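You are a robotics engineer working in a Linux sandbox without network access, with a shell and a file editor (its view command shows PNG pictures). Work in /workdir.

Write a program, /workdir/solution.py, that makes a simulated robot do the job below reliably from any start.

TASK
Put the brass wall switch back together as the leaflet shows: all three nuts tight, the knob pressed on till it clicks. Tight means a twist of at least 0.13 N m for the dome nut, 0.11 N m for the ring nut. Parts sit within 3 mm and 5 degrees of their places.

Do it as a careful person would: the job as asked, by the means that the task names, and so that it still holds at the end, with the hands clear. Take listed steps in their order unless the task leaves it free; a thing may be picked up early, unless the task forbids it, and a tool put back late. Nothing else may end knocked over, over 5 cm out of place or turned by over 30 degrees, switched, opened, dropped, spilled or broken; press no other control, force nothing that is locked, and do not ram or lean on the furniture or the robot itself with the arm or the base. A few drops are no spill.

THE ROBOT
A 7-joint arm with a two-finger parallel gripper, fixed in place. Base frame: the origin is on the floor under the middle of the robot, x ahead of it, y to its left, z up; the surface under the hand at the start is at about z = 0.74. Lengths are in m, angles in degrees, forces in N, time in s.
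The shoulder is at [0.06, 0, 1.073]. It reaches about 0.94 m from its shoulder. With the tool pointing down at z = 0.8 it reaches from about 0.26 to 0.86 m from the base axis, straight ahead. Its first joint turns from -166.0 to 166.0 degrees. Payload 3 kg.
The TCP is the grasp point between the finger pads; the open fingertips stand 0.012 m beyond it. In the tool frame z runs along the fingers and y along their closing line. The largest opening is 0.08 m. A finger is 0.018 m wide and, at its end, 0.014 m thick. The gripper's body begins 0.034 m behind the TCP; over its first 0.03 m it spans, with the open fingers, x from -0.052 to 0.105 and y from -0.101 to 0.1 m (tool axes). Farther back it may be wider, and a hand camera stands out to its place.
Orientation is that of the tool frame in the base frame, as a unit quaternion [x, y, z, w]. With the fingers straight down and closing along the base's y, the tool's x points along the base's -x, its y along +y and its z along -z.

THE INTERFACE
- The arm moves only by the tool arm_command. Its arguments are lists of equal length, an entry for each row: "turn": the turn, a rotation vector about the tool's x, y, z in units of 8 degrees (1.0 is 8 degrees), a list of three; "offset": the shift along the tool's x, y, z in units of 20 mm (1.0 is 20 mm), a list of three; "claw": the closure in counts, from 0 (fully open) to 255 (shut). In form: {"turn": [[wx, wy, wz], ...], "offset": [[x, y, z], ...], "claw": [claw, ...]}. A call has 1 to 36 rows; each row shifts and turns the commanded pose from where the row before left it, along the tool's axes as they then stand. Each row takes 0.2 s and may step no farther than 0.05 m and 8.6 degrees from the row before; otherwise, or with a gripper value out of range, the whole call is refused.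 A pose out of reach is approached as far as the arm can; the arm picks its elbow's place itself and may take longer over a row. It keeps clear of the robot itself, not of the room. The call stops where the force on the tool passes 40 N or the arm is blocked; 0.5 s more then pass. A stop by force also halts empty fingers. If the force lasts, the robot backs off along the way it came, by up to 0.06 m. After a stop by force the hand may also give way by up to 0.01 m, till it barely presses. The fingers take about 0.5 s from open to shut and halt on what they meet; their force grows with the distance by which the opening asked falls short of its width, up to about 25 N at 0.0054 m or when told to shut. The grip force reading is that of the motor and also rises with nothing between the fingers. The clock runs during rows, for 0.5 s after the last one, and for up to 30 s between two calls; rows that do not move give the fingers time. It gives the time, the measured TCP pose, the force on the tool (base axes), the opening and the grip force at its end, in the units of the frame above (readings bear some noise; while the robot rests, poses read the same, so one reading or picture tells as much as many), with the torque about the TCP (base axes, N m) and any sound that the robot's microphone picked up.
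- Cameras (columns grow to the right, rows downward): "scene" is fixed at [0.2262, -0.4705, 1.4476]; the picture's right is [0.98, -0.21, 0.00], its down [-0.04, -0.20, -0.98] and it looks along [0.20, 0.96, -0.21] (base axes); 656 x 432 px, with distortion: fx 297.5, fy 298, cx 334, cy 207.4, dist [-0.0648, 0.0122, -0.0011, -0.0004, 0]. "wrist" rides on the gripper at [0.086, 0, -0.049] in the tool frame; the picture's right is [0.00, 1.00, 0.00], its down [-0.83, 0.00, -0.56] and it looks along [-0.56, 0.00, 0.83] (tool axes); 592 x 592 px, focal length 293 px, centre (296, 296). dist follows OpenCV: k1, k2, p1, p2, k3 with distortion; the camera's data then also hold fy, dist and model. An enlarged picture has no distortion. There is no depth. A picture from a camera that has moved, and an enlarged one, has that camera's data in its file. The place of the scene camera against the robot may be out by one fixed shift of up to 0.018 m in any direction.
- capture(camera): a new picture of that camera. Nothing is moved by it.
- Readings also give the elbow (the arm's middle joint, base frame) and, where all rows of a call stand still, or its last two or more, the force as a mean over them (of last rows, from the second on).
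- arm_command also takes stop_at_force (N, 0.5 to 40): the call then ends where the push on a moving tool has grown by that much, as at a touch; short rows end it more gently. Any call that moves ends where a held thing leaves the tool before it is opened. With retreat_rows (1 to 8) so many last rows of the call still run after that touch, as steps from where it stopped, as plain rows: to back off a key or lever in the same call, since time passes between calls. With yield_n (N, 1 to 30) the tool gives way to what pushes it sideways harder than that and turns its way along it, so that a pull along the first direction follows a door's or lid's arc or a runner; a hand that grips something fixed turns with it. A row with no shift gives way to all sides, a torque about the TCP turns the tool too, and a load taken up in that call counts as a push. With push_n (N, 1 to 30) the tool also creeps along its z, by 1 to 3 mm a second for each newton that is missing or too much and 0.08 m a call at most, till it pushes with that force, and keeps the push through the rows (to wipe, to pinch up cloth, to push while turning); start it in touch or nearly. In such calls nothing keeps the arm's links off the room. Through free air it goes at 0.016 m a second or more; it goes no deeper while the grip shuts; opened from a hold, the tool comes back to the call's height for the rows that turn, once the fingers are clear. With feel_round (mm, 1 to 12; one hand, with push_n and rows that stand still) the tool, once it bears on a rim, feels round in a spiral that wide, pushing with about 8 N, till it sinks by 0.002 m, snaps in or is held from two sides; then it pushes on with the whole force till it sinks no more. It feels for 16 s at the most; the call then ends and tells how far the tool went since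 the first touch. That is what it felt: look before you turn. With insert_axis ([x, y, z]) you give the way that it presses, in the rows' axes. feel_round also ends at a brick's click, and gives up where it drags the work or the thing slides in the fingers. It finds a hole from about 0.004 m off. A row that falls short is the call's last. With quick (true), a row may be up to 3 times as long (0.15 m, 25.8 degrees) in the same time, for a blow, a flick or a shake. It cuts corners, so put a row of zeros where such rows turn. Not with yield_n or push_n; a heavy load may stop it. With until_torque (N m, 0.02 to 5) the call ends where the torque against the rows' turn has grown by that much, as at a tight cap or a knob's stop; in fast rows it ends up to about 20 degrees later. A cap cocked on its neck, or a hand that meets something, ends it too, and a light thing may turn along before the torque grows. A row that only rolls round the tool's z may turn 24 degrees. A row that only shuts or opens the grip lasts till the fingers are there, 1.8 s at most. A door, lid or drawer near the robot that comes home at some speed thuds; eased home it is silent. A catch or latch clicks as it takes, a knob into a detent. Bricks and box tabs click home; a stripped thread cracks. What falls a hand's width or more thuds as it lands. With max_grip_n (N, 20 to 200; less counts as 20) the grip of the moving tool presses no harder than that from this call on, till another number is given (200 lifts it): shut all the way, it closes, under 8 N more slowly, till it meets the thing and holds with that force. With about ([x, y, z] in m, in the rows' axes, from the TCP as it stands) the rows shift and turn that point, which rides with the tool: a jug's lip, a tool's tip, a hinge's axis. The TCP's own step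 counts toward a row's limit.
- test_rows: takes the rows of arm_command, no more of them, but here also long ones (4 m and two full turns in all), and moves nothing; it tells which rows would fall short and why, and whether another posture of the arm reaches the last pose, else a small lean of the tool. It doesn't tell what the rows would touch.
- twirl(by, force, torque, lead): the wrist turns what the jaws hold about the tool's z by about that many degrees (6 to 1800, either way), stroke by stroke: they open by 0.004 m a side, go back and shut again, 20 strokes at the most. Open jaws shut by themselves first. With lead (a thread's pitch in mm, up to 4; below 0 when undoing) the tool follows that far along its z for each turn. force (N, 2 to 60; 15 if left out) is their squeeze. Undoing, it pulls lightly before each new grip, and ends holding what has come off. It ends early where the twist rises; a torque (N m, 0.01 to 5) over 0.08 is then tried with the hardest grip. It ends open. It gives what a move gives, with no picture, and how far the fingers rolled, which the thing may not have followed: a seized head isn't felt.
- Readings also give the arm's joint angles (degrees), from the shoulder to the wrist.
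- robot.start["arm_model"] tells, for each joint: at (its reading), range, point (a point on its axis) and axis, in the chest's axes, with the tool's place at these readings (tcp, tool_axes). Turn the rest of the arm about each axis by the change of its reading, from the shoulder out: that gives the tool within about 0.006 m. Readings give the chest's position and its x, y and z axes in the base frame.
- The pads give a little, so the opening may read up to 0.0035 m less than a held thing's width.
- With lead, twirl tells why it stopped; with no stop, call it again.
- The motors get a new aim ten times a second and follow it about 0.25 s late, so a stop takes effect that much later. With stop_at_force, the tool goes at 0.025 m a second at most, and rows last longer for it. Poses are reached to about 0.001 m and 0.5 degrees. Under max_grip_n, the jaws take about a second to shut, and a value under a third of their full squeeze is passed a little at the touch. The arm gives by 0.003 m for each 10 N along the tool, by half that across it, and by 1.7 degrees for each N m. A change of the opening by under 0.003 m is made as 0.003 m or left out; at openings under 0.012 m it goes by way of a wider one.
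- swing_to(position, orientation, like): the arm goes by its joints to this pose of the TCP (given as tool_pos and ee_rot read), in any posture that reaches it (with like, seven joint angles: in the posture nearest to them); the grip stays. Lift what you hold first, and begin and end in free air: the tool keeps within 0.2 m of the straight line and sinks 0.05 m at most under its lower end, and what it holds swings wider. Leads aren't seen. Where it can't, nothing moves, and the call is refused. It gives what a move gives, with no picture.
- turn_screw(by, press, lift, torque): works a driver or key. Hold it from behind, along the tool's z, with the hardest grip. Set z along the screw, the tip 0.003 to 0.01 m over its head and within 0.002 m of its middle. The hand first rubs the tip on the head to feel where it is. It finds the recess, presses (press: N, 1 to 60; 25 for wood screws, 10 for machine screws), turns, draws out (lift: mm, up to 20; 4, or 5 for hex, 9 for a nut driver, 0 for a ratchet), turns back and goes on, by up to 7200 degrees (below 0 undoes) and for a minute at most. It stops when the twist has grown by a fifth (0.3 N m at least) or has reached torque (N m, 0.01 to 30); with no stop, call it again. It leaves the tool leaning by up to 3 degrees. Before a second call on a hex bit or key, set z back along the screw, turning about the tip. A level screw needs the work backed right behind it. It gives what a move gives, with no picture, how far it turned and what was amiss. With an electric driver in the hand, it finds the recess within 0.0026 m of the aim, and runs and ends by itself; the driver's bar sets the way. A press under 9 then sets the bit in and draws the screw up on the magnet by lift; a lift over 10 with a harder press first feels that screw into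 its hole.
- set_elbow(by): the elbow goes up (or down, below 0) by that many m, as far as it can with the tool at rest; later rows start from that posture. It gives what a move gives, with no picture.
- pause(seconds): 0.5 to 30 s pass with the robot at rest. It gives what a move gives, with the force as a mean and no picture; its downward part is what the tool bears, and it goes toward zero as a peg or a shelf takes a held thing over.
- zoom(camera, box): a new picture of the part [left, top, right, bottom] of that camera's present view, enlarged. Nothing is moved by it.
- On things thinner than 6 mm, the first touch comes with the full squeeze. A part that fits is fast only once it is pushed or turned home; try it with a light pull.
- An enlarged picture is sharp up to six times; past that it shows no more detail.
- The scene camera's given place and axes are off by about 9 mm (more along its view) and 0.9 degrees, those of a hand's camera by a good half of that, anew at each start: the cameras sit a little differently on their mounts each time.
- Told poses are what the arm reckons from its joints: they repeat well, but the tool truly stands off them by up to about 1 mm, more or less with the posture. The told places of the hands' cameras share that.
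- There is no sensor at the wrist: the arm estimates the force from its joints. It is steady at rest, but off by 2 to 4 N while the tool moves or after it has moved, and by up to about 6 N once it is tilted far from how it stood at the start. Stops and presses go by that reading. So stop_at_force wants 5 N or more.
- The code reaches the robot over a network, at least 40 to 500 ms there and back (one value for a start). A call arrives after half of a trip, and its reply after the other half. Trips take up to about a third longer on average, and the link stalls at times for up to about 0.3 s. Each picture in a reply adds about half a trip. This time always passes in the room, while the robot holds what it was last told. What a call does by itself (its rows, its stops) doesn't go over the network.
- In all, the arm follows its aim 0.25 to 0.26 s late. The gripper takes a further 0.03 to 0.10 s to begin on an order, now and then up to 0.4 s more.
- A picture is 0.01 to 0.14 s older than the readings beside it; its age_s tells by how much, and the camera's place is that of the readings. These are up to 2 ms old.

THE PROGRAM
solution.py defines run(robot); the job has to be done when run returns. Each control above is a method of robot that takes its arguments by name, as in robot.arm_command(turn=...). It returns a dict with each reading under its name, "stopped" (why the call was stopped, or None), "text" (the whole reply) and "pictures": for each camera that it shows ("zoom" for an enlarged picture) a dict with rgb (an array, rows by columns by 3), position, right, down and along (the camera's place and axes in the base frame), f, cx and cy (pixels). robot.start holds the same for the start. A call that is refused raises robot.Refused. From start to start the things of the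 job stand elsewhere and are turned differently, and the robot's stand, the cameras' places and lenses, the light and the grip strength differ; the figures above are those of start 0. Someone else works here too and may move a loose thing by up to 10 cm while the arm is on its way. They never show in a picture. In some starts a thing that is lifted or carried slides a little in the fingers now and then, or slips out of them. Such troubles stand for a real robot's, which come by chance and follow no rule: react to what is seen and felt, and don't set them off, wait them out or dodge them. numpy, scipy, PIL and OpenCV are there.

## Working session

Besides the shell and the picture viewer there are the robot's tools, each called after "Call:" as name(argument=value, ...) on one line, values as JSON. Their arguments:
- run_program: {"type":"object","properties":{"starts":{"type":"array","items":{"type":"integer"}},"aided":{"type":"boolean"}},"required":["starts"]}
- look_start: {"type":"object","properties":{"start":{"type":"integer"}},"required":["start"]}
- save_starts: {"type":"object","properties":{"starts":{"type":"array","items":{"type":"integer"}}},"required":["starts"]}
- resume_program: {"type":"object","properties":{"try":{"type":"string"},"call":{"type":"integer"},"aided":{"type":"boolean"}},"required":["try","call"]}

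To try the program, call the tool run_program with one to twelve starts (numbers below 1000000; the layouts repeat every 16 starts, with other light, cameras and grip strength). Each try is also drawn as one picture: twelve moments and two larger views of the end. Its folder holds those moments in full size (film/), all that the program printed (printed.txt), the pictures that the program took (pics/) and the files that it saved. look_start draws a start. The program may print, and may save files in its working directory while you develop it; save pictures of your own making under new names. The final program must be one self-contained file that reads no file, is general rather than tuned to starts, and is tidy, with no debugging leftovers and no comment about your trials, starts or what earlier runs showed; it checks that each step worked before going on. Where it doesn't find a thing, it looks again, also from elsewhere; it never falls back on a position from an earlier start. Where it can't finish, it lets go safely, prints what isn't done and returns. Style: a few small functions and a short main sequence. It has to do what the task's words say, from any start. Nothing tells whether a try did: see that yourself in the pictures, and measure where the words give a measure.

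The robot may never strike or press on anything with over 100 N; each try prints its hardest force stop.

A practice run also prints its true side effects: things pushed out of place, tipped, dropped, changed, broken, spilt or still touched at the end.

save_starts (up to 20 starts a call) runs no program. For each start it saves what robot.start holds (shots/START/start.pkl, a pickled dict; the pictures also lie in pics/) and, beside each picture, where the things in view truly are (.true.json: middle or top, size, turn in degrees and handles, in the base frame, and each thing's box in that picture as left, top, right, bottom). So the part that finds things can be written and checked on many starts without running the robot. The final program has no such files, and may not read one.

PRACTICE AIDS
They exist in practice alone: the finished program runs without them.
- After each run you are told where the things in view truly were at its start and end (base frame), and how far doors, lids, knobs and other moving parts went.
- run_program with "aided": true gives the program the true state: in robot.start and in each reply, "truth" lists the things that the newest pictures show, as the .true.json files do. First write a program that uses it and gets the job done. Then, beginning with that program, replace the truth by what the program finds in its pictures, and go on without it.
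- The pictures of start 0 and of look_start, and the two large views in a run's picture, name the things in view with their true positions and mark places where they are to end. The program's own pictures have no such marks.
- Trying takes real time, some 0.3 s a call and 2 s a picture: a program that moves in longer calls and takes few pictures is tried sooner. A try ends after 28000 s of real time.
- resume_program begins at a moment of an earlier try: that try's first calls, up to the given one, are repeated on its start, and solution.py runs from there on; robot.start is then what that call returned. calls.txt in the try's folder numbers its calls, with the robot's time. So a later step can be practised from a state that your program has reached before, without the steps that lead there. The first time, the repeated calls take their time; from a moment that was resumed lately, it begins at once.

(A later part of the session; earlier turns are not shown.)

```bash
cd /workdir && cat src/30* src/35* src/37* src/40*
```

```text
class View:
    """A picture, with the camera's told pose, the correction to it, and what may stand in the way."""

    def __init__(self, picture, correction, blockers=()):
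        axes = Rotation.from_matrix(np.c_[picture["right"], picture["down"], picture["along"]])
        self.told = shift(*picture["position"])
        self.told[:3, :3] = axes.as_matrix()
        self.correction, self.blockers = correction, list(blockers)
        self.focal, self.centre = picture["f"], np.array([picture["cx"], picture["cy"]]) - 0.5
        self.rgb = np.asarray(picture["rgb"])
        self.tones = cv2.GaussianBlur(np.sqrt(self.rgb.astype(np.float32) + 4), (0, 0), 0.7)

    @property
    def camera(self):
        return self.told @ self.correction

    def pixels(self, local):
        return self.centre + self.focal * local[..., :2] / np.maximum(local[..., 2:], 1e-3)

    def project(self, points):
        return self.pixels(apply(inv(self.camera), points))

    def scale(self, pose):
        """Pixels to the metre at a place."""
        return self.focal / norm((self.camera - pose)[:3, 3])

    def contains(self, pixels, margin=3):
        return ((pixels > margin) & (pixels < np.array(self.rgb.shape[1::-1]) - 1 - margin)).all(-1)


def hidden(points, eye, solids):
    """Which points lie behind one of the convex solids, as seen from the eye."""
    behind = np.zeros(len(points), bool)
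    for planes in solids:
        rate = (eye - points) @ planes[:, :3].T
        reach = -(points @ planes[:, :3].T + planes[:, 3] + 0.08 * MM) / np.where(abs(rate) < 1e-12, 1e-12, rate)
        behind |= np.where(rate < 0, reach, 0).max(1).clip(0) < np.where(rate >= 0, reach, 1).min(1)
    return behind


def contour(shape, pose, view, spacing=4.0):
    """Points along the edges that the view should show: in the shape's frame, as pixels, and their normals."""
    edges = [shape.edges]
    for corners in shape.rounds:
        outline = cv2.convexHull(view.project(apply(pose, corners)).astype(np.float32), returnPoints=False)
        edges.append(sides(corners[outline.ravel()]))
    edges = np.concatenate(edges)
    ends = view.project(apply(pose, edges))
    runs = ends[:, 1] - ends[:, 0]
    lengths = np.linalg.norm(runs, axis=1).clip(1e-6, 2000)
    along = np.interp(np.arange(spacing / 2, lengths.sum(), spacing), np.r_[0, lengths.cumsum()], np.arange(len(edges) + 1))
    index, share = along.astype(int), (along % 1)[:, None]
    points = edges[index, 0] * (1 - share) + edges[index, 1] * share
    normals = runs[index, ::-1] * [1, -1] / np.linalg.norm(runs[index], axis=1, keepdims=True).clip(1e-6)
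    world = apply(pose, points)
    pixels = view.project(world)
    shown = view.contains(pixels)
    solids = [planes @ inv(pose) for planes in shape.solids] + view.blockers
    shown[shown] = ~hidden(world[shown], view.camera[:3, 3], solids)
    return points[shown], pixels[shown], normals[shown]


def nearest_edges(view, pixels, normals, reach):
    """How far along each normal the picture has its likeliest edge, and how clear that edge is (0 to 1)."""
    steps = np.arange(-reach - 1, reach + 1.01, 0.5)
    profile = 0
    for aside in (-1.5, 0, 1.5):
        spots = (pixels + aside * normals[:, ::-1] * [1, -1])[:, None] + steps[:, None] * normals[:, None]
        profile += cv2.remap(view.tones, spots.astype(np.float32), None, cv2.INTER_LINEAR, borderMode=cv2.BORDER_REPLICATE) / 3
    slope = np.linalg.norm(profile[:, 2:] - profile[:, :-2], axis=2)
    before, here, after, steps = slope[:, :-2], slope[:, 1:-1], slope[:, 2:], steps[2:-2]
    peaks = (here >= before) & (here >= after)
    best = np.arange(len(pixels)), (np.sqrt(here) * peaks * np.exp(-(steps / reach) ** 2)).argmax(1)
    fine = (before[best] - after[best]) / (before[best] - 2 * here[best] + after[best] - 1e-9)
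    return steps[best[1]] + fine.clip(-1, 1) / 4, ((here[best] - 0.08) / 0.4).clip(0, 1) * peaks.any(1)


def fit(shape, pose, views, freedom, reaches=(12, 8, 5, 3, 2), camera_freedom=None):
    """Moves a shape till its edges lie on those of the views. The freedoms give the doubt in each part of a
    step (see nudge); with camera_freedom the views' correction is fitted too."""
    doubt = np.r_[freedom, camera_freedom or []]
    step, correction = np.zeros(len(doubt)), views[0].correction

    def misses(trial):
        moved, camera = pose @ nudge(trial[:6]), correction @ nudge(trial[6:]) if camera_freedom else correction
        return np.concatenate([((view.pixels(apply(inv(view.told @ camera) @ moved, points)) - goals) * normals).sum(1)
                               for view, points, normals, goals, _ in matches])

    for reach in reaches:
        matches = []
        for view in views:
            points, pixels, normals = contour(shape, pose @ nudge(step[:6]), view)
            if len(points):
                offsets, clarity = nearest_edges(view, pixels, normals, reach)
                matches.append((view, points, normals, pixels + offsets[:, None] * normals, clarity))
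        if not matches:
            break
        miss, clarity = misses(step), np.concatenate([match[-1] for match in matches])
        slopes = np.stack([(misses(step + probe) - miss) / 1e-3 for probe in np.eye(len(step)) * 1e-3], 1)
        change, stiffness = np.zeros(len(step)), 10 / doubt ** 2
        for _ in range(8):
            weighted = slopes.T * clarity / (1 + ((miss + slopes @ change) * 4 / reach) ** 2)
            change = -np.linalg.solve(weighted @ slopes + np.diag(stiffness), weighted @ miss + stiffness * step)
        step += change
        for view in views if camera_freedom else ():
            view.correction = correction @ nudge(step[6:])
    return pose @ nudge(step[:6])


def support(shape, pose, view):
    """The share of the shape's edges that the view bears out."""
    _, pixels, normals = contour(shape, pose, view)
    if len(pixels) < 12:
        return 0.0
    offsets, clarity = nearest_edges(view, pixels, normals, 5)
    return float(np.mean(np.sqrt(clarity) * (abs(offsets) < 1.6)))
def tones_at(view, pixels):
    return np.log(cv2.remap(view.tones, pixels.astype(np.float32), None, cv2.INTER_LINEAR, borderMode=cv2.BORDER_REPLICATE))


def alike(tones, tint):
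    """How much tones, taken against the table's, are like a tint in brightness and in hue (0 to 1)."""
    off = tones - np.log(tint)
    return np.exp(-(off.mean(-1) / 0.35) ** 2 - off.var(-1) / np.log(tint).var() * 3)


def colour_spots(kind, views, frame, area, count=1, taken=(), cell=2 * MM):
    """The places in an area (x0, x1, y0, y1) of a frame that most have a thing's colour, and how much they have it.
    Taken are the corners of things that are known; a place counts only in views that have the bare table behind it."""
    height, tint = COLOURS[kind]
    xs, ys = np.arange(*area[:2], cell), np.arange(*area[2:], cell)
    spots = apply(frame, lattice(xs, ys, height * MM))
    likeness, seen = np.zeros(spots.shape[:2]), 0.2
    for view in views:
        pixels, eye = view.project(spots), view.camera[:3, 3]
        shown = view.contains(pixels) & (eye[2] - spots[..., 2] > 0.6 * norm(eye - spots, axis=2))
        backdrop = eye + (spots[shown] - eye) / (1 - height * MM / (eye[2] - frame[2, 3]))
        shown[shown] = ~hidden(backdrop, eye, view.blockers)
        if shown.any():
            tones = tones_at(view, pixels)[shown]
            likeness[shown] += alike(tones - np.median(tones, 0), tint)
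            seen = seen + shown
    likeness = likeness / seen
    for corners in taken:
        outline = cv2.convexHull(((apply(inv(frame), corners)[:, :2] - area[::2]) / cell).astype(np.int32))
        cv2.fillConvexPoly(likeness, outline, 0)
    radius = norm(SHAPES[kind].points[:, :2], axis=1).max() / cell
    likeness, found = cv2.GaussianBlur(likeness, (0, 0), radius / 2), []
    for _ in range(count):
        row, column = np.unravel_index(likeness.argmax(), likeness.shape)
        found.append((frame @ shift(xs[column], ys[row]), likeness[row, column]))
        cv2.circle(likeness, (int(column), int(row)), int(radius + 5), 0, -1)
    return found


def edge_map(view, scale):
    """The picture's edges as vectors: the angle is twice the edge's own, the length tends to 1 with its contrast."""
    down, across = np.gradient(cv2.GaussianBlur(view.tones, (0, 0), scale / 2), 1 / scale, axis=(0, 1))
    edges = ((across + 1j * down) ** 2).sum(2)
    return (np.dstack([edges.real, edges.imag]) / (abs(edges)[..., None] + 0.05)).astype(np.float32)


def match(shape, poses, moves, views, cell):
    """The one of the poses, shifted by one of the moves, at which the shape's edges fit the views best."""
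    scores = np.zeros((len(poses), len(moves)))
    for view in [view for view in views if view.contains(view.project(apply(poses[0], shape.points))).any()]:
        scale = cell * view.scale(poses[0])
        edges = edge_map(view, scale)
        for row, pose in zip(scores, poses):
            points, _, normals = contour(shape, pose, view, 2 * scale)
            if len(points):
                pixels = view.pixels(apply(inv(view.camera) @ pose, points)[:, None] + moves @ view.camera[:3, :3])
                wanted = np.c_[normals[:, 0] ** 2 - normals[:, 1] ** 2, 2 * normals.prod(1)] / (len(points) + 5)
                row += np.einsum("ijk,ik->j", cv2.remap(edges, pixels.astype(np.float32), None, cv2.INTER_LINEAR), wanted)
    pose, move = np.unravel_index(scores.argmax(), scores.shape)
    return shift(*moves[move]) @ poses[pose]


def sweep(shape, pose, views, span, angles, cell, plane=None):
    """The best match among all shifts within a span and all the angles, in the x-y plane of a frame or its own."""
    plane = pose if plane is None else plane
    poses = [plane @ turn(z=angle) @ inv(plane) @ pose for angle in angles]
    return match(shape, poses, shifts(span, cell) @ plane[:3, :3].T, views, cell)


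def settle(shape, pose, views, freedom, reach):
    """Fits a shape that is within reach of its place; gives its pose and how well the views bear it out."""
    widest = max(4, reach * max(view.scale(pose) for view in views))
    pose = fit(shape, pose, views, freedom, np.geomspace(widest, 2, 6).round())
    shares = [support(shape, pose, view) for view in views]
    return pose, np.mean([share for share in shares if share] or [0])


def pin_down(kind, pose, views, angles=None):
    """The pose of a thing that stands near a place, however it is turned, and how well the views bear it out."""
    shape = SHAPES[kind]
    size = np.ptp(shape.points, axis=0)[:2].max()
    if angles is None:
        angles = [0] if kind in ROUND else np.arange(0, 360 if kind == "plate" else 180, np.degrees(7 * MM / size))
    cell = 1.5 * MM + size / 300
    pose = sweep(shape, pose, views, 12 * MM + size / 7, angles, cell)
    return settle(shape, pose, views, (3, 3, 0.01, 0.01, 0.01, 0.01 if kind in ROUND else 5), 1.5 * cell)
class Ground:
    """The table with the known things on it, as something to lie on."""

    def __init__(self, things, table):
        points = points_of(things)
        self.tree, self.heights = cKDTree(points[:, :2]), np.append(points[:, 2], table)
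        self.middles = np.array([thing.middle for thing in things])

    def under(self, points, radius=2.5 * MM):
        return self.heights[self.tree.query(points[:, :2], 40, distance_upper_bound=radius)[1]].max(1)


def lay(shape, lie):
    """The pose of a shape that lies in this way, with its middle over the origin."""
    points = apply(turn(*lie), shape.points)
    return shift(*-(points.min(0) + points.max(0))[:2] / 2, -points[:, 2].min()) @ turn(*lie)


def rough_poses(kind, place, span, views, ground):
    """For each way that a part can lie, the best match within a span of a place."""
    shape, cell = SHAPES[kind], (2.5 if kind in STRIPS else 1.2) * MM
    moves = shifts(span, cell)
    moves[:, 2] = ground.under(moves + place[:3, 3], 4 * MM) - place[2, 3]
    for lie in [(0, 0)] + LIES.get(kind, []):
        angles = [0] if kind in ROUND and lie[1] != 90 else range(0, 360, 3 if kind in STRIPS else 10)
        yield match(shape, [shift(*place[:3, 3]) @ turn(z=angle) @ lay(shape, lie) for angle in angles], moves, views, cell)


def prop_up(shape, pose, views):
    """The best match of a part that may lean on something."""
    size = np.ptp(shape.points, axis=0).max()
    middle, cell = shift(z=shape.points[:, 2].max() / 2), MM + size / 120
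    for plane in 2 * (turn(x=90), turn(y=90), turn()):
        pose = sweep(shape, pose, views, 4 * MM + size / 7, np.arange(-30, 31, 3 if size < 0.1 else 1.5), cell, pose @ middle @ plane)
    return pose


def appraise(kind, pose, views, ground):
    """Fits a part freely; gives its pose and how well the views bear it out: less if it would be mostly hidden or
    hang in the air, and not at all in the place of another thing."""
    pose, share = settle(SHAPES[kind], pose, views, (3, 3, 3, 8, 8, 0.01 if kind in ROUND else 8), 2 * MM)
    part = Thing(kind, pose)
    if norm(ground.middles - part.middle, axis=1).min() < 7 * MM:
        return pose, 0.0
    points = part.points
    shown = 1 - np.mean([hidden(points, view.camera[:3, 3], view.blockers) for view in views])
    return pose, share * min(shown / 0.6, 1) - 0.1 * np.clip((points[:, 2] - ground.under(points)).min() / MM - 1.5, 0, 3)
DOWN = turn(y=180)
SHOULDER = np.array([0.06, 0.0, 1.073])
TABLE = 0.74
HIGH = TABLE + 0.35
FULL_STRETCH = 0.712
FLANGE, CRANK = 0.207, 0.088  # The wrist joint stands this far behind the TCP and off the tool's axis.
ROLL_RANGE = (-105, 195)
OPEN = 0.08
TIPS = 12 * MM


class Setback(Exception):
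    """Something went wrong that another attempt may put right."""


def azimuth(pose):
    return np.degrees(np.arctan2(*(pose[:3, 3] - SHOULDER)[1::-1]))


def yaw(tool):
    """Where the hand camera looks, counted on the turn that the wrist can make."""
    middle = azimuth(tool) + np.mean(ROLL_RANGE)
    return middle + wrap(heading(tool @ turn(z=90)) - 90 - middle)


def tool_at(place, roll):
    """The tool pointing down at a place, its camera looking that many degrees left of straight out."""
    return shift(*place[:3, 3]) @ turn(z=azimuth(place) + roll) @ DOWN


def raised(tool, z):
    return shift(z=z - tool[2, 3]) @ tool


def wrist(tool):
    """Where the arm's wrist joint stands for a pose of the tool."""
    toward = apply(inv(tool), SHOULDER) * (1, 1, 0)
    return apply(tool, (0, 0, -FLANGE) + CRANK * toward / norm(toward))


def slack(tool):
    """How far a pose is from the ends of the arm's reach and from laying the forearm on the table; below zero it
    can't be taken."""
    if not ROLL_RANGE[0] <= yaw(tool) - azimuth(tool) <= ROLL_RANGE[1]:
        return -1.0
    stretch, folded = norm(wrist(tool) - SHOULDER), 0.33 + 0.08 * norm(tool[:2, 2])
    forearm = tool[2, 3] - FLANGE * tool[2, 2] - CRANK * turn(z=azimuth(tool))[:3, 0] @ tool[:3, 2] - 0.075
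    return min(FULL_STRETCH - stretch, stretch - folded, forearm - TABLE)


def within_reach(tool, margin):
    """A pose drawn toward the shoulder as far as the arm's length asks."""
    excess = max(norm(wrist(tool) - SHOULDER) + margin - FULL_STRETCH, 0)
    return shift(*turn(z=azimuth(tool))[:3, 0] * -excess) @ tool


def path(start, goal, stride):
    """Poses along a straight line, turning the way that the wrist allows and drawn in where a turn needs more reach."""
    roll, way = yaw(goal) - yaw(start), (goal - start)[:3, 3]
    lean = step_between(turn(z=roll) @ start, goal)[3:]
    poses = [start]
    for share in np.linspace(0, 1, int(max(norm(way) / stride, (norm(lean) + abs(roll)) / 8)) + 2)[1:-1]:
        pose = shift(*start[:3, 3] + way * share) @ turn(z=roll * share) @ shift(*-start[:3, 3]) @ start @ turn(*lean * share)
        poses.append(within_reach(pose, min(share, 1 - share) * abs(roll) * 0.3 * MM))
    return poses + [goal]


def fingers(opening):
    """The corners of the fingers' tips and shanks, in the tool frame."""
    tip, shank = ((0, 12), (14.5, 12), (14.5, -8), (0, -8)), ((7, -8), (16, -4), (27, -22), (27, -34), (17, -34))
    return [np.array([(x * MM, side * (opening / 2 + y * MM), z * MM) for x in (-half, half) for y, z in outline])
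            for half, outline in ((9.5, tip), (11, shank)) for side in (-1, 1)]


class Hand:
    """The gripper and its camera. The load is the part that it holds, with its pose in the tool frame."""

    def __init__(self, robot):
        self.robot, self.reply, self.load, self.heard = robot, robot.start, None, ""
        self.aim, self.asked, self.correction = self.pose, self.opening, np.eye(4)
        self.mount = inv(self.pose) @ View(robot.start["pictures"]["wrist"], self.correction).told

    @property
    def pose(self):
        return shift(*self.reply["tool_pos"]) @ turn(*Rotation.from_quat(self.reply["ee_rot"]).as_rotvec(degrees=True))

    @property
    def opening(self):
        return self.reply["grip_width"]

    def rows(self, steps, openings=None, **guard):
        """Runs steps (see nudge), each with an opening if these are given; tells whether all of them ran."""
        steps, openings = np.array(steps, float), openings or [self.asked] * len(steps)
        self.asked = openings[-1]
        self.reply = self.robot.arm_command(offset=(steps[:, :3] / 20).tolist(), turn=(steps[:, 3:] / 8).tolist(),
                                            claw=[round(255 * (1 - min(width / OPEN, 1))) for width in openings], **guard)
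        self.heard += str(self.reply.get("heard", ""))
        if self.load and self.opening < 4 * MM:
            self.aim, self.load = self.pose, None
            raise Setback("a part slipped out of the fingers")
        return not self.reply["stopped"]

    def move(self, goal, stride=0.03, **guard):
        """Goes straight to a pose; tells whether it got there."""
        poses = path(self.aim, goal, stride) + [goal]
        steps = [step_between(*pair) for pair in zip(poses, poses[1:])]
        free = all(self.rows(steps[first:first + 36], **guard) for first in range(0, len(steps), 36))
        miss = step_between(goal, self.pose)
        arrived = free and norm(miss[:3]) < 5 and norm(miss[3:]) < 3
        trust = 0 if guard else 0.3 if norm(miss[:3]) < 2 else 1
        self.aim = goal @ nudge(trust * miss) if arrived else self.pose
        if not arrived and not guard: log("short", miss, self.reply["stopped"])  # DEV
        return arrived

    def grip(self, opening):
        self.load = None
        self.rows([np.zeros(6)], [opening])

    def unwind(self):
        """Swings the arm back to its first posture if the shoulder has turned away from the work."""
        start = self.robot.start
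        if abs(self.reply["joint angles"][0] - azimuth(self.pose)) > 60:
            self.move(raised(self.pose, HIGH))
            self.reply = self.robot.swing_to(position=[*start["tool_pos"][:2], HIGH], orientation=start["ee_rot"],
                                             like=start["joint angles"])
            self.aim = self.pose

    def twirl(self, angle, pitch, torque):
        """Turns a nut by one stroke with the hardest grip; tells whether the twist rose to the torque."""
        self.reply = self.robot.twirl(by=angle, force=60, torque=torque, lead=pitch / MM)
        self.aim, self.asked = self.pose, self.opening
        return "rose to the torque" in str(self.reply["stopped"])

    def look(self, points=None, blockers=()):
        """A view of the points, enlarged to fit them, or else of what lies before the fingers."""
        whole = self.robot.start["pictures"]["wrist"]
        size = len(whole["rgb"])
        half, middle = size / 3, np.array([size / 2, size / 3])
        if points is not None:
            local = apply(inv(self.pose @ self.mount @ self.correction), points)
            pixels = size / 2 + whole["f"] * local[:, :2] / local[:, 2:].clip(1e-3)
            half = np.clip(np.ptp(pixels, axis=0).max() / 2 + 10, size / 12 + 1, size / 2)
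            middle = np.clip((pixels.min(0) + pixels.max(0)) / 2, half, size - half)
        reply = self.robot.zoom(camera="wrist", box=np.r_[middle - half, middle + half].round().astype(int).tolist())
        own = [half_spaces(apply(self.pose, corners)) for corners in fingers(self.opening)]
        return View(reply["pictures"]["zoom"], self.correction, own + list(blockers))
```

```bash
cd /workdir && cat src/45* src/50* src/55*
```

```text
# The gripper's body, its camera and the wrist with a margin, as blocks in the tool frame (low and high corner).
BODY = MM * np.array([[(-26, -104, -60), (26, 104, -31)], [(-35, -107, -165), (35, 107, -57)],
                      [(-57, -25, -88), (-23, 25, -40)], [(66, -21, -92), (110, 21, -43)],
                      [(23, -13, -108), (80, 13, -65)], [(-50, -50, -300), (50, 50, -110)]])


def hand_blocks(opening, load=None):
    """The body, the fingers at an opening and the load, as blocks in the tool frame."""
    half = opening / 2 / MM
    blocks = [MM * np.sort([(-x, side * half, top), (x, side * (half + thickness), bottom)], 0)
              for x, thickness, top, bottom in ((9.5, 14.3, -9, 12), (11, 27, -34, -6)) for side in (-1, 1)]
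    return np.array([*BODY, *blocks] + ([[load.points.min(0), load.points.max(0)]] if load else []))


def lowest(tool, blocks):
    return tool[2, 3] + (blocks * tool[2, :3]).min(1).sum(1).min()


def clearance(tool, blocks, points):
    """How far the blocks and the wrist stay from the points, at a pose of the tool."""
    local = apply(inv(tool), points[norm(points[:, :2] - tool[:2, 3], axis=1) < 0.2])[:, None]
    gap = np.maximum(blocks[:, 0] - local, local - blocks[:, 1]).max(2).min(initial=1)
    return min(gap, norm(points - wrist(tool), axis=1).min() - 0.075)


@dataclass
class Grasp:
    """A way to hold a part: the tool's pose in the part's frame, the width held, the opening to come with, whether
    the part can be fitted from it, what speaks against it, and by how much the width may turn out otherwise."""
    tool: np.ndarray
    width: float
    opening: float
    direct: bool
    cost: float
    leeway: float = 2.5 * MM
    note: tuple = ()  # DEV


def pinch(frame, lean):
    """The tool over a frame, closing along its y and leaning, with the low corner of the fingertips at its height."""
    tool = DOWN @ turn(y=lean)
    low = np.array([-np.sign(lean) * 9 * MM, 0, TIPS])
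    return frame @ shift(-tool[0, :3] @ (low * (0.4, 0, 0.8)), 0, -tool[2, :3] @ low) @ tool


def holds(kind):
    """Each hold of a standing part: where along it (mm), the closing line's turn from its y, the width held, the
    spare opening and the height of the fingertips (mm), and whether the part can be fitted from this hold."""
    if kind in STRIPS:
        bar, width, tips = (0, 8, 1.7) if kind == "grid" else (-31, 13.6, 2.5)
        return ([(x, angle, 58, 10, tips, True) for x in (0, -15, 15, -30, 30) for angle in (0, 180)]
                + [(bar, angle, width, 16.5 - width, 2, False) for angle in (90, 270)])
    if kind in ROUND:
        width, tips = {"dome": (17.7, 4), "ring": (17.5, 2.5), "knob": (26.8, 6)}[kind]
        return [(0, angle, width, spare, tips, True) for angle in range(0, 360, 15) for spare in (8, 4.5)]
    return [(0, angle, 42 if angle % 180 == 0 else 27, 8, 21.5, angle % 180 == 0) for angle in range(0, 360, 90)]


def standing_grasps(part):
    for x, angle, width, spare, tips, direct in holds(part.kind):
        for lean in range(-40, 49, 8):
            yield Grasp(pinch(shift(x * MM, 0, tips * MM) @ turn(z=angle), lean), width * MM, (width + spare) * MM,
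                        direct and not lean, abs(lean) / 10 + abs(x) / 10 + max(8 - spare, 0) / 1.5,
                        note=(x, angle, lean, spare),  # DEV
                        )


def lying_grasps(part):
    """Grasps of a part that has fallen over. The best lean so that it can be set down most nearly upright."""
    height = part.shape.points[:, 2].max()
    waist = shift(z={"dome": 4.5, "ring": 4, "knob": 9}.get(part.kind, 24) * MM)
    spin = np.degrees(np.arctan2(part.pose[2, 1], part.pose[2, 0])) * (part.kind in ROUND)
    lines = [(waist @ turn(z=spin + angle), width * MM, spare) for _, angle, width, spare, *_ in holds(part.kind)]
    lines += [(shift(z=height / 2) @ turn(x=angle), height, 8) for angle in (90, -90) if part.kind != "dimmer"]
    for frame, width, spare in lines:
        up = (part.pose @ frame)[2]
        for lean in range(-32, 53, 4) if abs(up[1]) < 0.35 else ():
            tool = pinch(frame @ turn(y=np.degrees(np.arctan2(up[0], up[2]))) @ shift(z=-6 * MM), lean)
            left = min(tilt(DOWN @ turn(y=back) @ inv(tool)) for back in range(-24, 45, 4))
            yield Grasp(tool, width, width + spare * MM, False, left / 4 + 10 * abs(up[1]) + (8 - spare) / 1.5,
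                        note=("lying", round(width * 1000), lean, round(left)),  # DEV
                        )


def rough_grasps(part):
    """The last resort, to get a part out of a tight place: across it at any angle, so that it may shift in the grip."""
    for angle in range(0, 360, 15):
        points = apply(turn(z=-angle), part.points)
        low, (_, width, height) = points.min(0), np.ptp(points, axis=0)
        frame = turn(z=angle) @ shift(points[:, 0].mean(), low[1] + width / 2, low[2] + max(height / 2 - 8 * MM, 2 * MM))
        for lean in range(-40, 49, 3) if width < 0.07 else ():
            yield Grasp(inv(part.pose) @ pinch(frame, lean), width, width + 6 * MM, False,
                        25 + abs(lean) / 10 + width / MM / 5, width - 6 * MM,
                        note=("rough", angle, lean, round(width * 1000)),  # DEV
                        )


def best_grasp(part, things, table):
    """The grasp of a part that has most room and reach to spare, and its merit; one to fit it from comes first."""
    points, best = points_of(thing for thing in things if thing is not part), (None, -np.inf)
    lies = tilt(part.pose) > 35 and part.kind not in STRIPS
    for grasp in chain(lying_grasps(part) if lies else standing_grasps(part), rough_grasps(part)):
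        tool, blocks = part.pose @ grasp.tool, hand_blocks(grasp.opening)
        most = 8 + min(slack(tool) / MM, 30) / 6 - grasp.cost + 6 * grasp.direct
        if slack(tool) > 0 and most > best[1] and lowest(tool, blocks) > table + 0.8 * MM:
            room = min(clearance(tool, blocks, points), lowest(tool, BODY) - table + 2 * MM) / MM
            merit = most - 2.2 * max(5 - room, 0) - 0.3 * max(10 - room, 0)
            if room > 0.8 and merit > best[1]:
                best = grasp, merit
                grasp.note += (round(room, 1), round(slack(tool) / MM))  # DEV
    return best
RIM = 43 * MM


class Bench:
    """What is known of the table: the box and the leaflet, the parts on their seats by step, and the loose parts."""

    def __init__(self, box):
        self.box, self.table = box, box[2, 3]
        self.standing, self.seated, self.loose = [Thing("box", box)], {}, []
        self.handled, self.done = set(), []

    @property
    def fixed(self):
        return self.standing + list(self.seated.values())

    def others(self, part=None):
        return [thing for thing in self.fixed + self.loose if thing is not part]

    def finished(self):
        return [Thing(step.kind, step.seat(self.box)) for step in STEPS]

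    def stands(self, part):
        return tilt(part.pose) < 4 and abs(part.pose[2, 3] - self.table) < 3 * MM

    def merit(self, part, things):
        return best_grasp(part, things, self.table)[1]


def sight_box(view, guess):
    """The box's pose as one view has it, with a camera that may be out of place; None if it isn't there."""
    shape = SHAPES["box"]
    guesses = [sweep(shape, shift(z=rise * MM) @ guess, [view], 0.03, (-3, -1.5, 0, 1.5, 3), 2 * MM) for rise in range(-18, 19, 9)]
    pose, share = max((settle(shape, pose, [view], (10, 10, 15, 1, 1, 5), 4 * MM) for pose in guesses), key=lambda pair: pair[1])
    log("sight", round(share, 2), pose[:3, 3] * 1000)  # DEV
    return pose if share > 0.6 and view.contains(view.project(apply(pose, shape.points))).mean() > 0.8 else None


def outward(bearing):
    """A frame at the table's height under the shoulder, with its x along a bearing."""
    return shift(*SHOULDER[:2], TABLE) @ turn(z=bearing)


def spot_box(view, bearing, spread):
    """The pose near a bearing at which a view most shows a white case on a dark blue base, and how much it does."""
    places = apply(outward(bearing), lattice(np.arange(0.45, 0.9, 0.006), np.arange(-spread, spread, 0.006), 0).reshape(-1, 3))
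    case = np.linspace((-0.07, 0, 0.036), (0.07, 0, 0.036), 9)
    base, around = (np.vstack([np.linspace(*side, 5, endpoint=False) for side in sides(rectangle(*size))])
                    for size in ((202, 84, 13), (270, 150, 0)))
    best = None, -1.0
    for angle in range(0, 180, 9):
        pixels = [view.project(places[:, None] + apply(turn(z=angle), points)) for points in (case, base, around)]
        white, blue, table = (tones_at(view, spots) for spots in pixels)
        likeness = (alike(blue - np.median(table, 1, keepdims=True), COLOURS["box"][1]).mean(1) * view.contains(pixels[1]).mean(1)
                    * (np.median(white, 1) - np.median(blue, 1)).mean(1).clip(0, 0.5) * 2)
        best = max(best, (shift(*places[likeness.argmax()]) @ turn(z=angle), likeness.max()), key=lambda pair: pair[1])
    return best


def find_box(hand):
    """Seeks the box in the scene camera's picture and looks at the likeliest places from close by. Its frame has y
    away from the robot."""
    scene = View(hand.robot.capture(camera="scene")["pictures"]["scene"], np.eye(4))
    first = azimuth(shift(*hand.robot.start["tool_pos"]))
    guesses = [spot_box(scene, first + aside, 0.13) for aside in range(-80, 81, 20)]
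    for guess, _ in sorted(guesses, key=lambda pair: -pair[1]):
        for bearing in np.linspace(azimuth(hand.aim), azimuth(guess), 3)[1:]:
            hand.move(tool_at(outward(bearing) @ shift(0.56, 0, HIGH - TABLE), 0))
        view = hand.look()
        guess, likeness = spot_box(view, azimuth(guess), 0.25)
        log("spot", likeness, guess[:3, 3] * 1000)  # DEV
        box = sight_box(view, pin_down("box", guess, [view])[0]) if likeness > 0.25 else None
        if box is not None:
            return upright(box, TABLE) @ turn(z=180 * (wrap(azimuth(box) - heading(box)) < 0))
    raise Setback("the box wasn't found")


def box_views(hand, box, stations):
    for *place, roll in stations:
        hand.move(tool_at(box @ shift(*place), roll))
        yield hand.look(Thing("box", box).crate(15))


def feel_table(hand, box):
    """The table's height, by light touches of both fingers on the box's rim. A stop may come early, never late, so
    the lower of two counts."""
    rim, heights = box @ shift(z=RIM + TIPS) @ DOWN, []
    hand.grip(0.041)
    hand.move(shift(z=0.07) @ rim)
    for _ in range(2):
        hand.move(shift(z=0.012) @ rim)
        if not hand.move(shift(z=-0.012) @ rim, MM, stop_at_force=7):
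            heights.append(hand.pose[2, 3] - RIM - TIPS)
    hand.move(shift(z=0.07) @ rim)
    log("touches", np.array(heights) * 1000)  # DEV
    if len(heights) < 2 or abs(min(heights) - box[2, 3]) > 0.009:
        raise Setback("the box's rim wasn't felt")
    return min(heights)


def calibrate(hand):
    """Finds the box, and from views all round it how the camera sits on the hand."""
    hand.grip(OPEN)
    box = find_box(hand)
    views = list(box_views(hand, box, [(-0.17, -0.04, 0.28, -90), (0, -0.06, 0.28, 0), (0.17, -0.04, 0.28, 90), (0, 0, 0.28, 180)]))
    seen = [sight_box(view, box) for view in views]
    if any(pose is None for pose in seen):
        raise Setback("the box wasn't seen from all sides")
    box = shift(*np.mean(seen, 0)[:2, 3], TABLE) @ turn(z=heading(np.mean(seen, 0)))
    hand.correction = shift(*np.mean([(box - pose)[:3, 3] @ view.told[:3, :3] for view, pose in zip(views, seen)], 0))
    views += box_views(hand, box, [(0, 0, 0.13, roll) for roll in (180, 90, 0, -90)])
    box = upright(box, feel_table(hand, box))
    for view in views:
        view.correction = hand.correction
    for some in (views[:4], views):
        box = fit(SHAPES["box"], box, some, (5, 5, 0.001, 0.001, 0.001, 5), (10, 7, 5, 3, 3), [10, 10, 10, 1, 1, 1])
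        for view in views:
            hand.correction = view.correction = some[0].correction
    log("mount", step_between(np.eye(4), hand.correction), box[:3, 3] * 1000, heading(box), np.array([support(SHAPES["box"], box, view) for view in views]))  # DEV
    if np.mean([support(SHAPES["box"], box, view) for view in views]) < 0.6:
        raise Setback("the views of the box disagree")
    return Bench(box)
HEADROOM = 58 * MM
TABLE_AREA = (-0.46, 0.46, -0.235, 0.16)


def travel(hand, bench, goal):
    """Goes up, over and down to a pose, no higher than it takes to keep clear, and gently with a load."""
    points, blocks = points_of(bench.others()), hand_blocks(hand.opening, hand.load)
    for height in bench.table + np.arange(0.07, 0.31, 0.01):
        start, end = (raised(pose, max(pose[2, 3], height)) for pose in (hand.aim, goal))
        if all(lowest(pose, blocks) > bench.table + HEADROOM and clearance(pose, blocks, points) > 5 * MM
               for pose in path(start, end, 0.02)):
            break
    for pose in (start, end, goal):
        if norm(step_between(hand.aim, pose)) > 1 and not hand.move(pose, 0.015 if hand.load else 0.03):
            raise Setback("the arm didn't get where it was sent")


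def views_from(hand, bench, tools, points=None):
    hand.grip(OPEN)
    for tool in tools:
        travel(hand, bench, within_reach(tool, 0.015))
        yield hand.look(points)
        note_truth(bench)  # DEV


def examine(hand, bench, kind, place, span):
    """Looks from three sides for a part that may lie in any way within a span of a place. Gives its pose and how
    well the views bear it out."""
    shape, ground = SHAPES[kind], Ground(bench.others(), bench.table)
    width = 2 * span / MM + np.ptp(shape.points, axis=0).max() / MM + 30
    tools = [tool_at(place @ shift(0, -0.02, 0.17), roll) for roll in (-75, 45, 165)]
    views = list(views_from(hand, bench, tools, apply(place, np.vstack([circle(width, 0), circle(width, 60)]))))
    stash("examine", views, kind=kind, place=place, span=span, box=bench.box, things=[(t.kind, t.pose) for t in bench.others()])  # DEV
    poses = list(rough_poses(kind, place, span, views, ground))
    poses += [prop_up(shape, pose, views) for pose in poses]
    seats = [step.rest(bench.box) for step in STEPS if step.kind == kind and step not in bench.seated]
    poses += [seat for seat in seats if norm((seat - place)[:2, 3]) < span]
    for view in views:
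        view.blockers += solids_of(bench.others())
    pose, share = max((appraise(kind, pose, views, ground) for pose in poses), key=lambda pair: pair[1])
    log("examine", kind, round(share, 2), step_between(bench.box, pose)[:3], round(tilt(pose)), truth(kind, pose)); draw(views[1], [(kind, pose)], "examine")  # DEV
    return upright(pose, bench.table) if bench.stands(Thing(kind, pose)) else pose, share


def find_fallen(hand, bench, kind, spots):
    """The pose of a part that may have fallen, or None. It is sought where its colour shows, then on the box."""
    extra = 0.02 * (kind in STRIPS)
    places = [(spot, 0.02 + extra, 0.15) for spot, likeness in spots if likeness > 0.15]
    best = None, 0.5
    for place, span, credit in places + [(bench.box @ shift(x), 0.056, 0) for x in (0, -0.07, 0.07)]:
        pose, share = examine(hand, bench, kind, place, span)
        best = max(best, (pose, share + credit * (share > 0.45)), key=lambda pair: pair[1])
        if best[1] > 0.7:
            break
    return best[0]


def find_standing(kind, spots, views):
    """The pose of a part that stands at one of the spots, or None."""
    pose, share, colour = None, 0, 0
    for spot, likeness in spots:
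        if likeness > max(share * colour * 1.2, 0.2):
            pose, share, colour = max((pose, share, colour), (*pin_down(kind, spot, views), likeness), key=lambda entry: entry[1] * entry[2])
    log("survey", kind, round(share, 2), round(colour, 2), share and truth(kind, pose))  # DEV
    return pose if share > (0.75 if kind in STRIPS else 0.4) else None


def find_leaflet(views, box):
    pose, share = pin_down("leaflet", box @ shift(y=0.135), views, np.arange(-4, 4.1, 0.8))
    log("leaflet", step_between(box, pose)[[0, 1, 5]], round(share, 2))  # DEV
    if share < 0.4:
        raise Setback("the leaflet wasn't found")
    return Thing("leaflet", pose)


def survey(hand, bench):
    """Looks over the table for the leaflet and the parts that are still wanted, the largest first. Those that aren't
    seen standing, and small ones of a kind that the hand has touched, are then sought from close by."""
    stations = [(-0.25, -0.06, -90), (0, -0.09, 0), (-0.25, -0.06, 90), (0, 0, 180), (0.25, -0.06, 90), (0.25, -0.06, -90)]
    views = list(views_from(hand, bench, [tool_at(bench.box @ shift(x, y, 0.29), roll) for x, y, roll in stations]))
    bench.loose, taken = [], [bench.standing[0].crate(3)]
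    for view in views:
        view.blockers += bench.standing[0].solids[:2] + [part.solids[0] for part in bench.seated.values()]
    bench.standing[1:] = [find_leaflet(views, bench.box)]
    taken.append(bench.standing[1].points)
    for view in views:
        view.blockers += bench.standing[1].solids
    wanted = sorted((step.kind for step in STEPS if step not in bench.seated), key=list(COLOURS).index)
    for closely in (False, True):
        for kind in [kind for kind in wanted if closely or kind in STRIPS or kind not in bench.handled]:
            spots = colour_spots(kind, views, bench.box, TABLE_AREA, 6, taken)
            pose = find_fallen(hand, bench, kind, spots) if closely else find_standing(kind, spots, views)
            if pose is not None:
                wanted.remove(kind)
                bench.loose.append(Thing(kind, pose))
                taken.append(bench.loose[-1].crate(2))
                for view in views:
                    view.blockers.append(half_spaces(taken[-1]))
```

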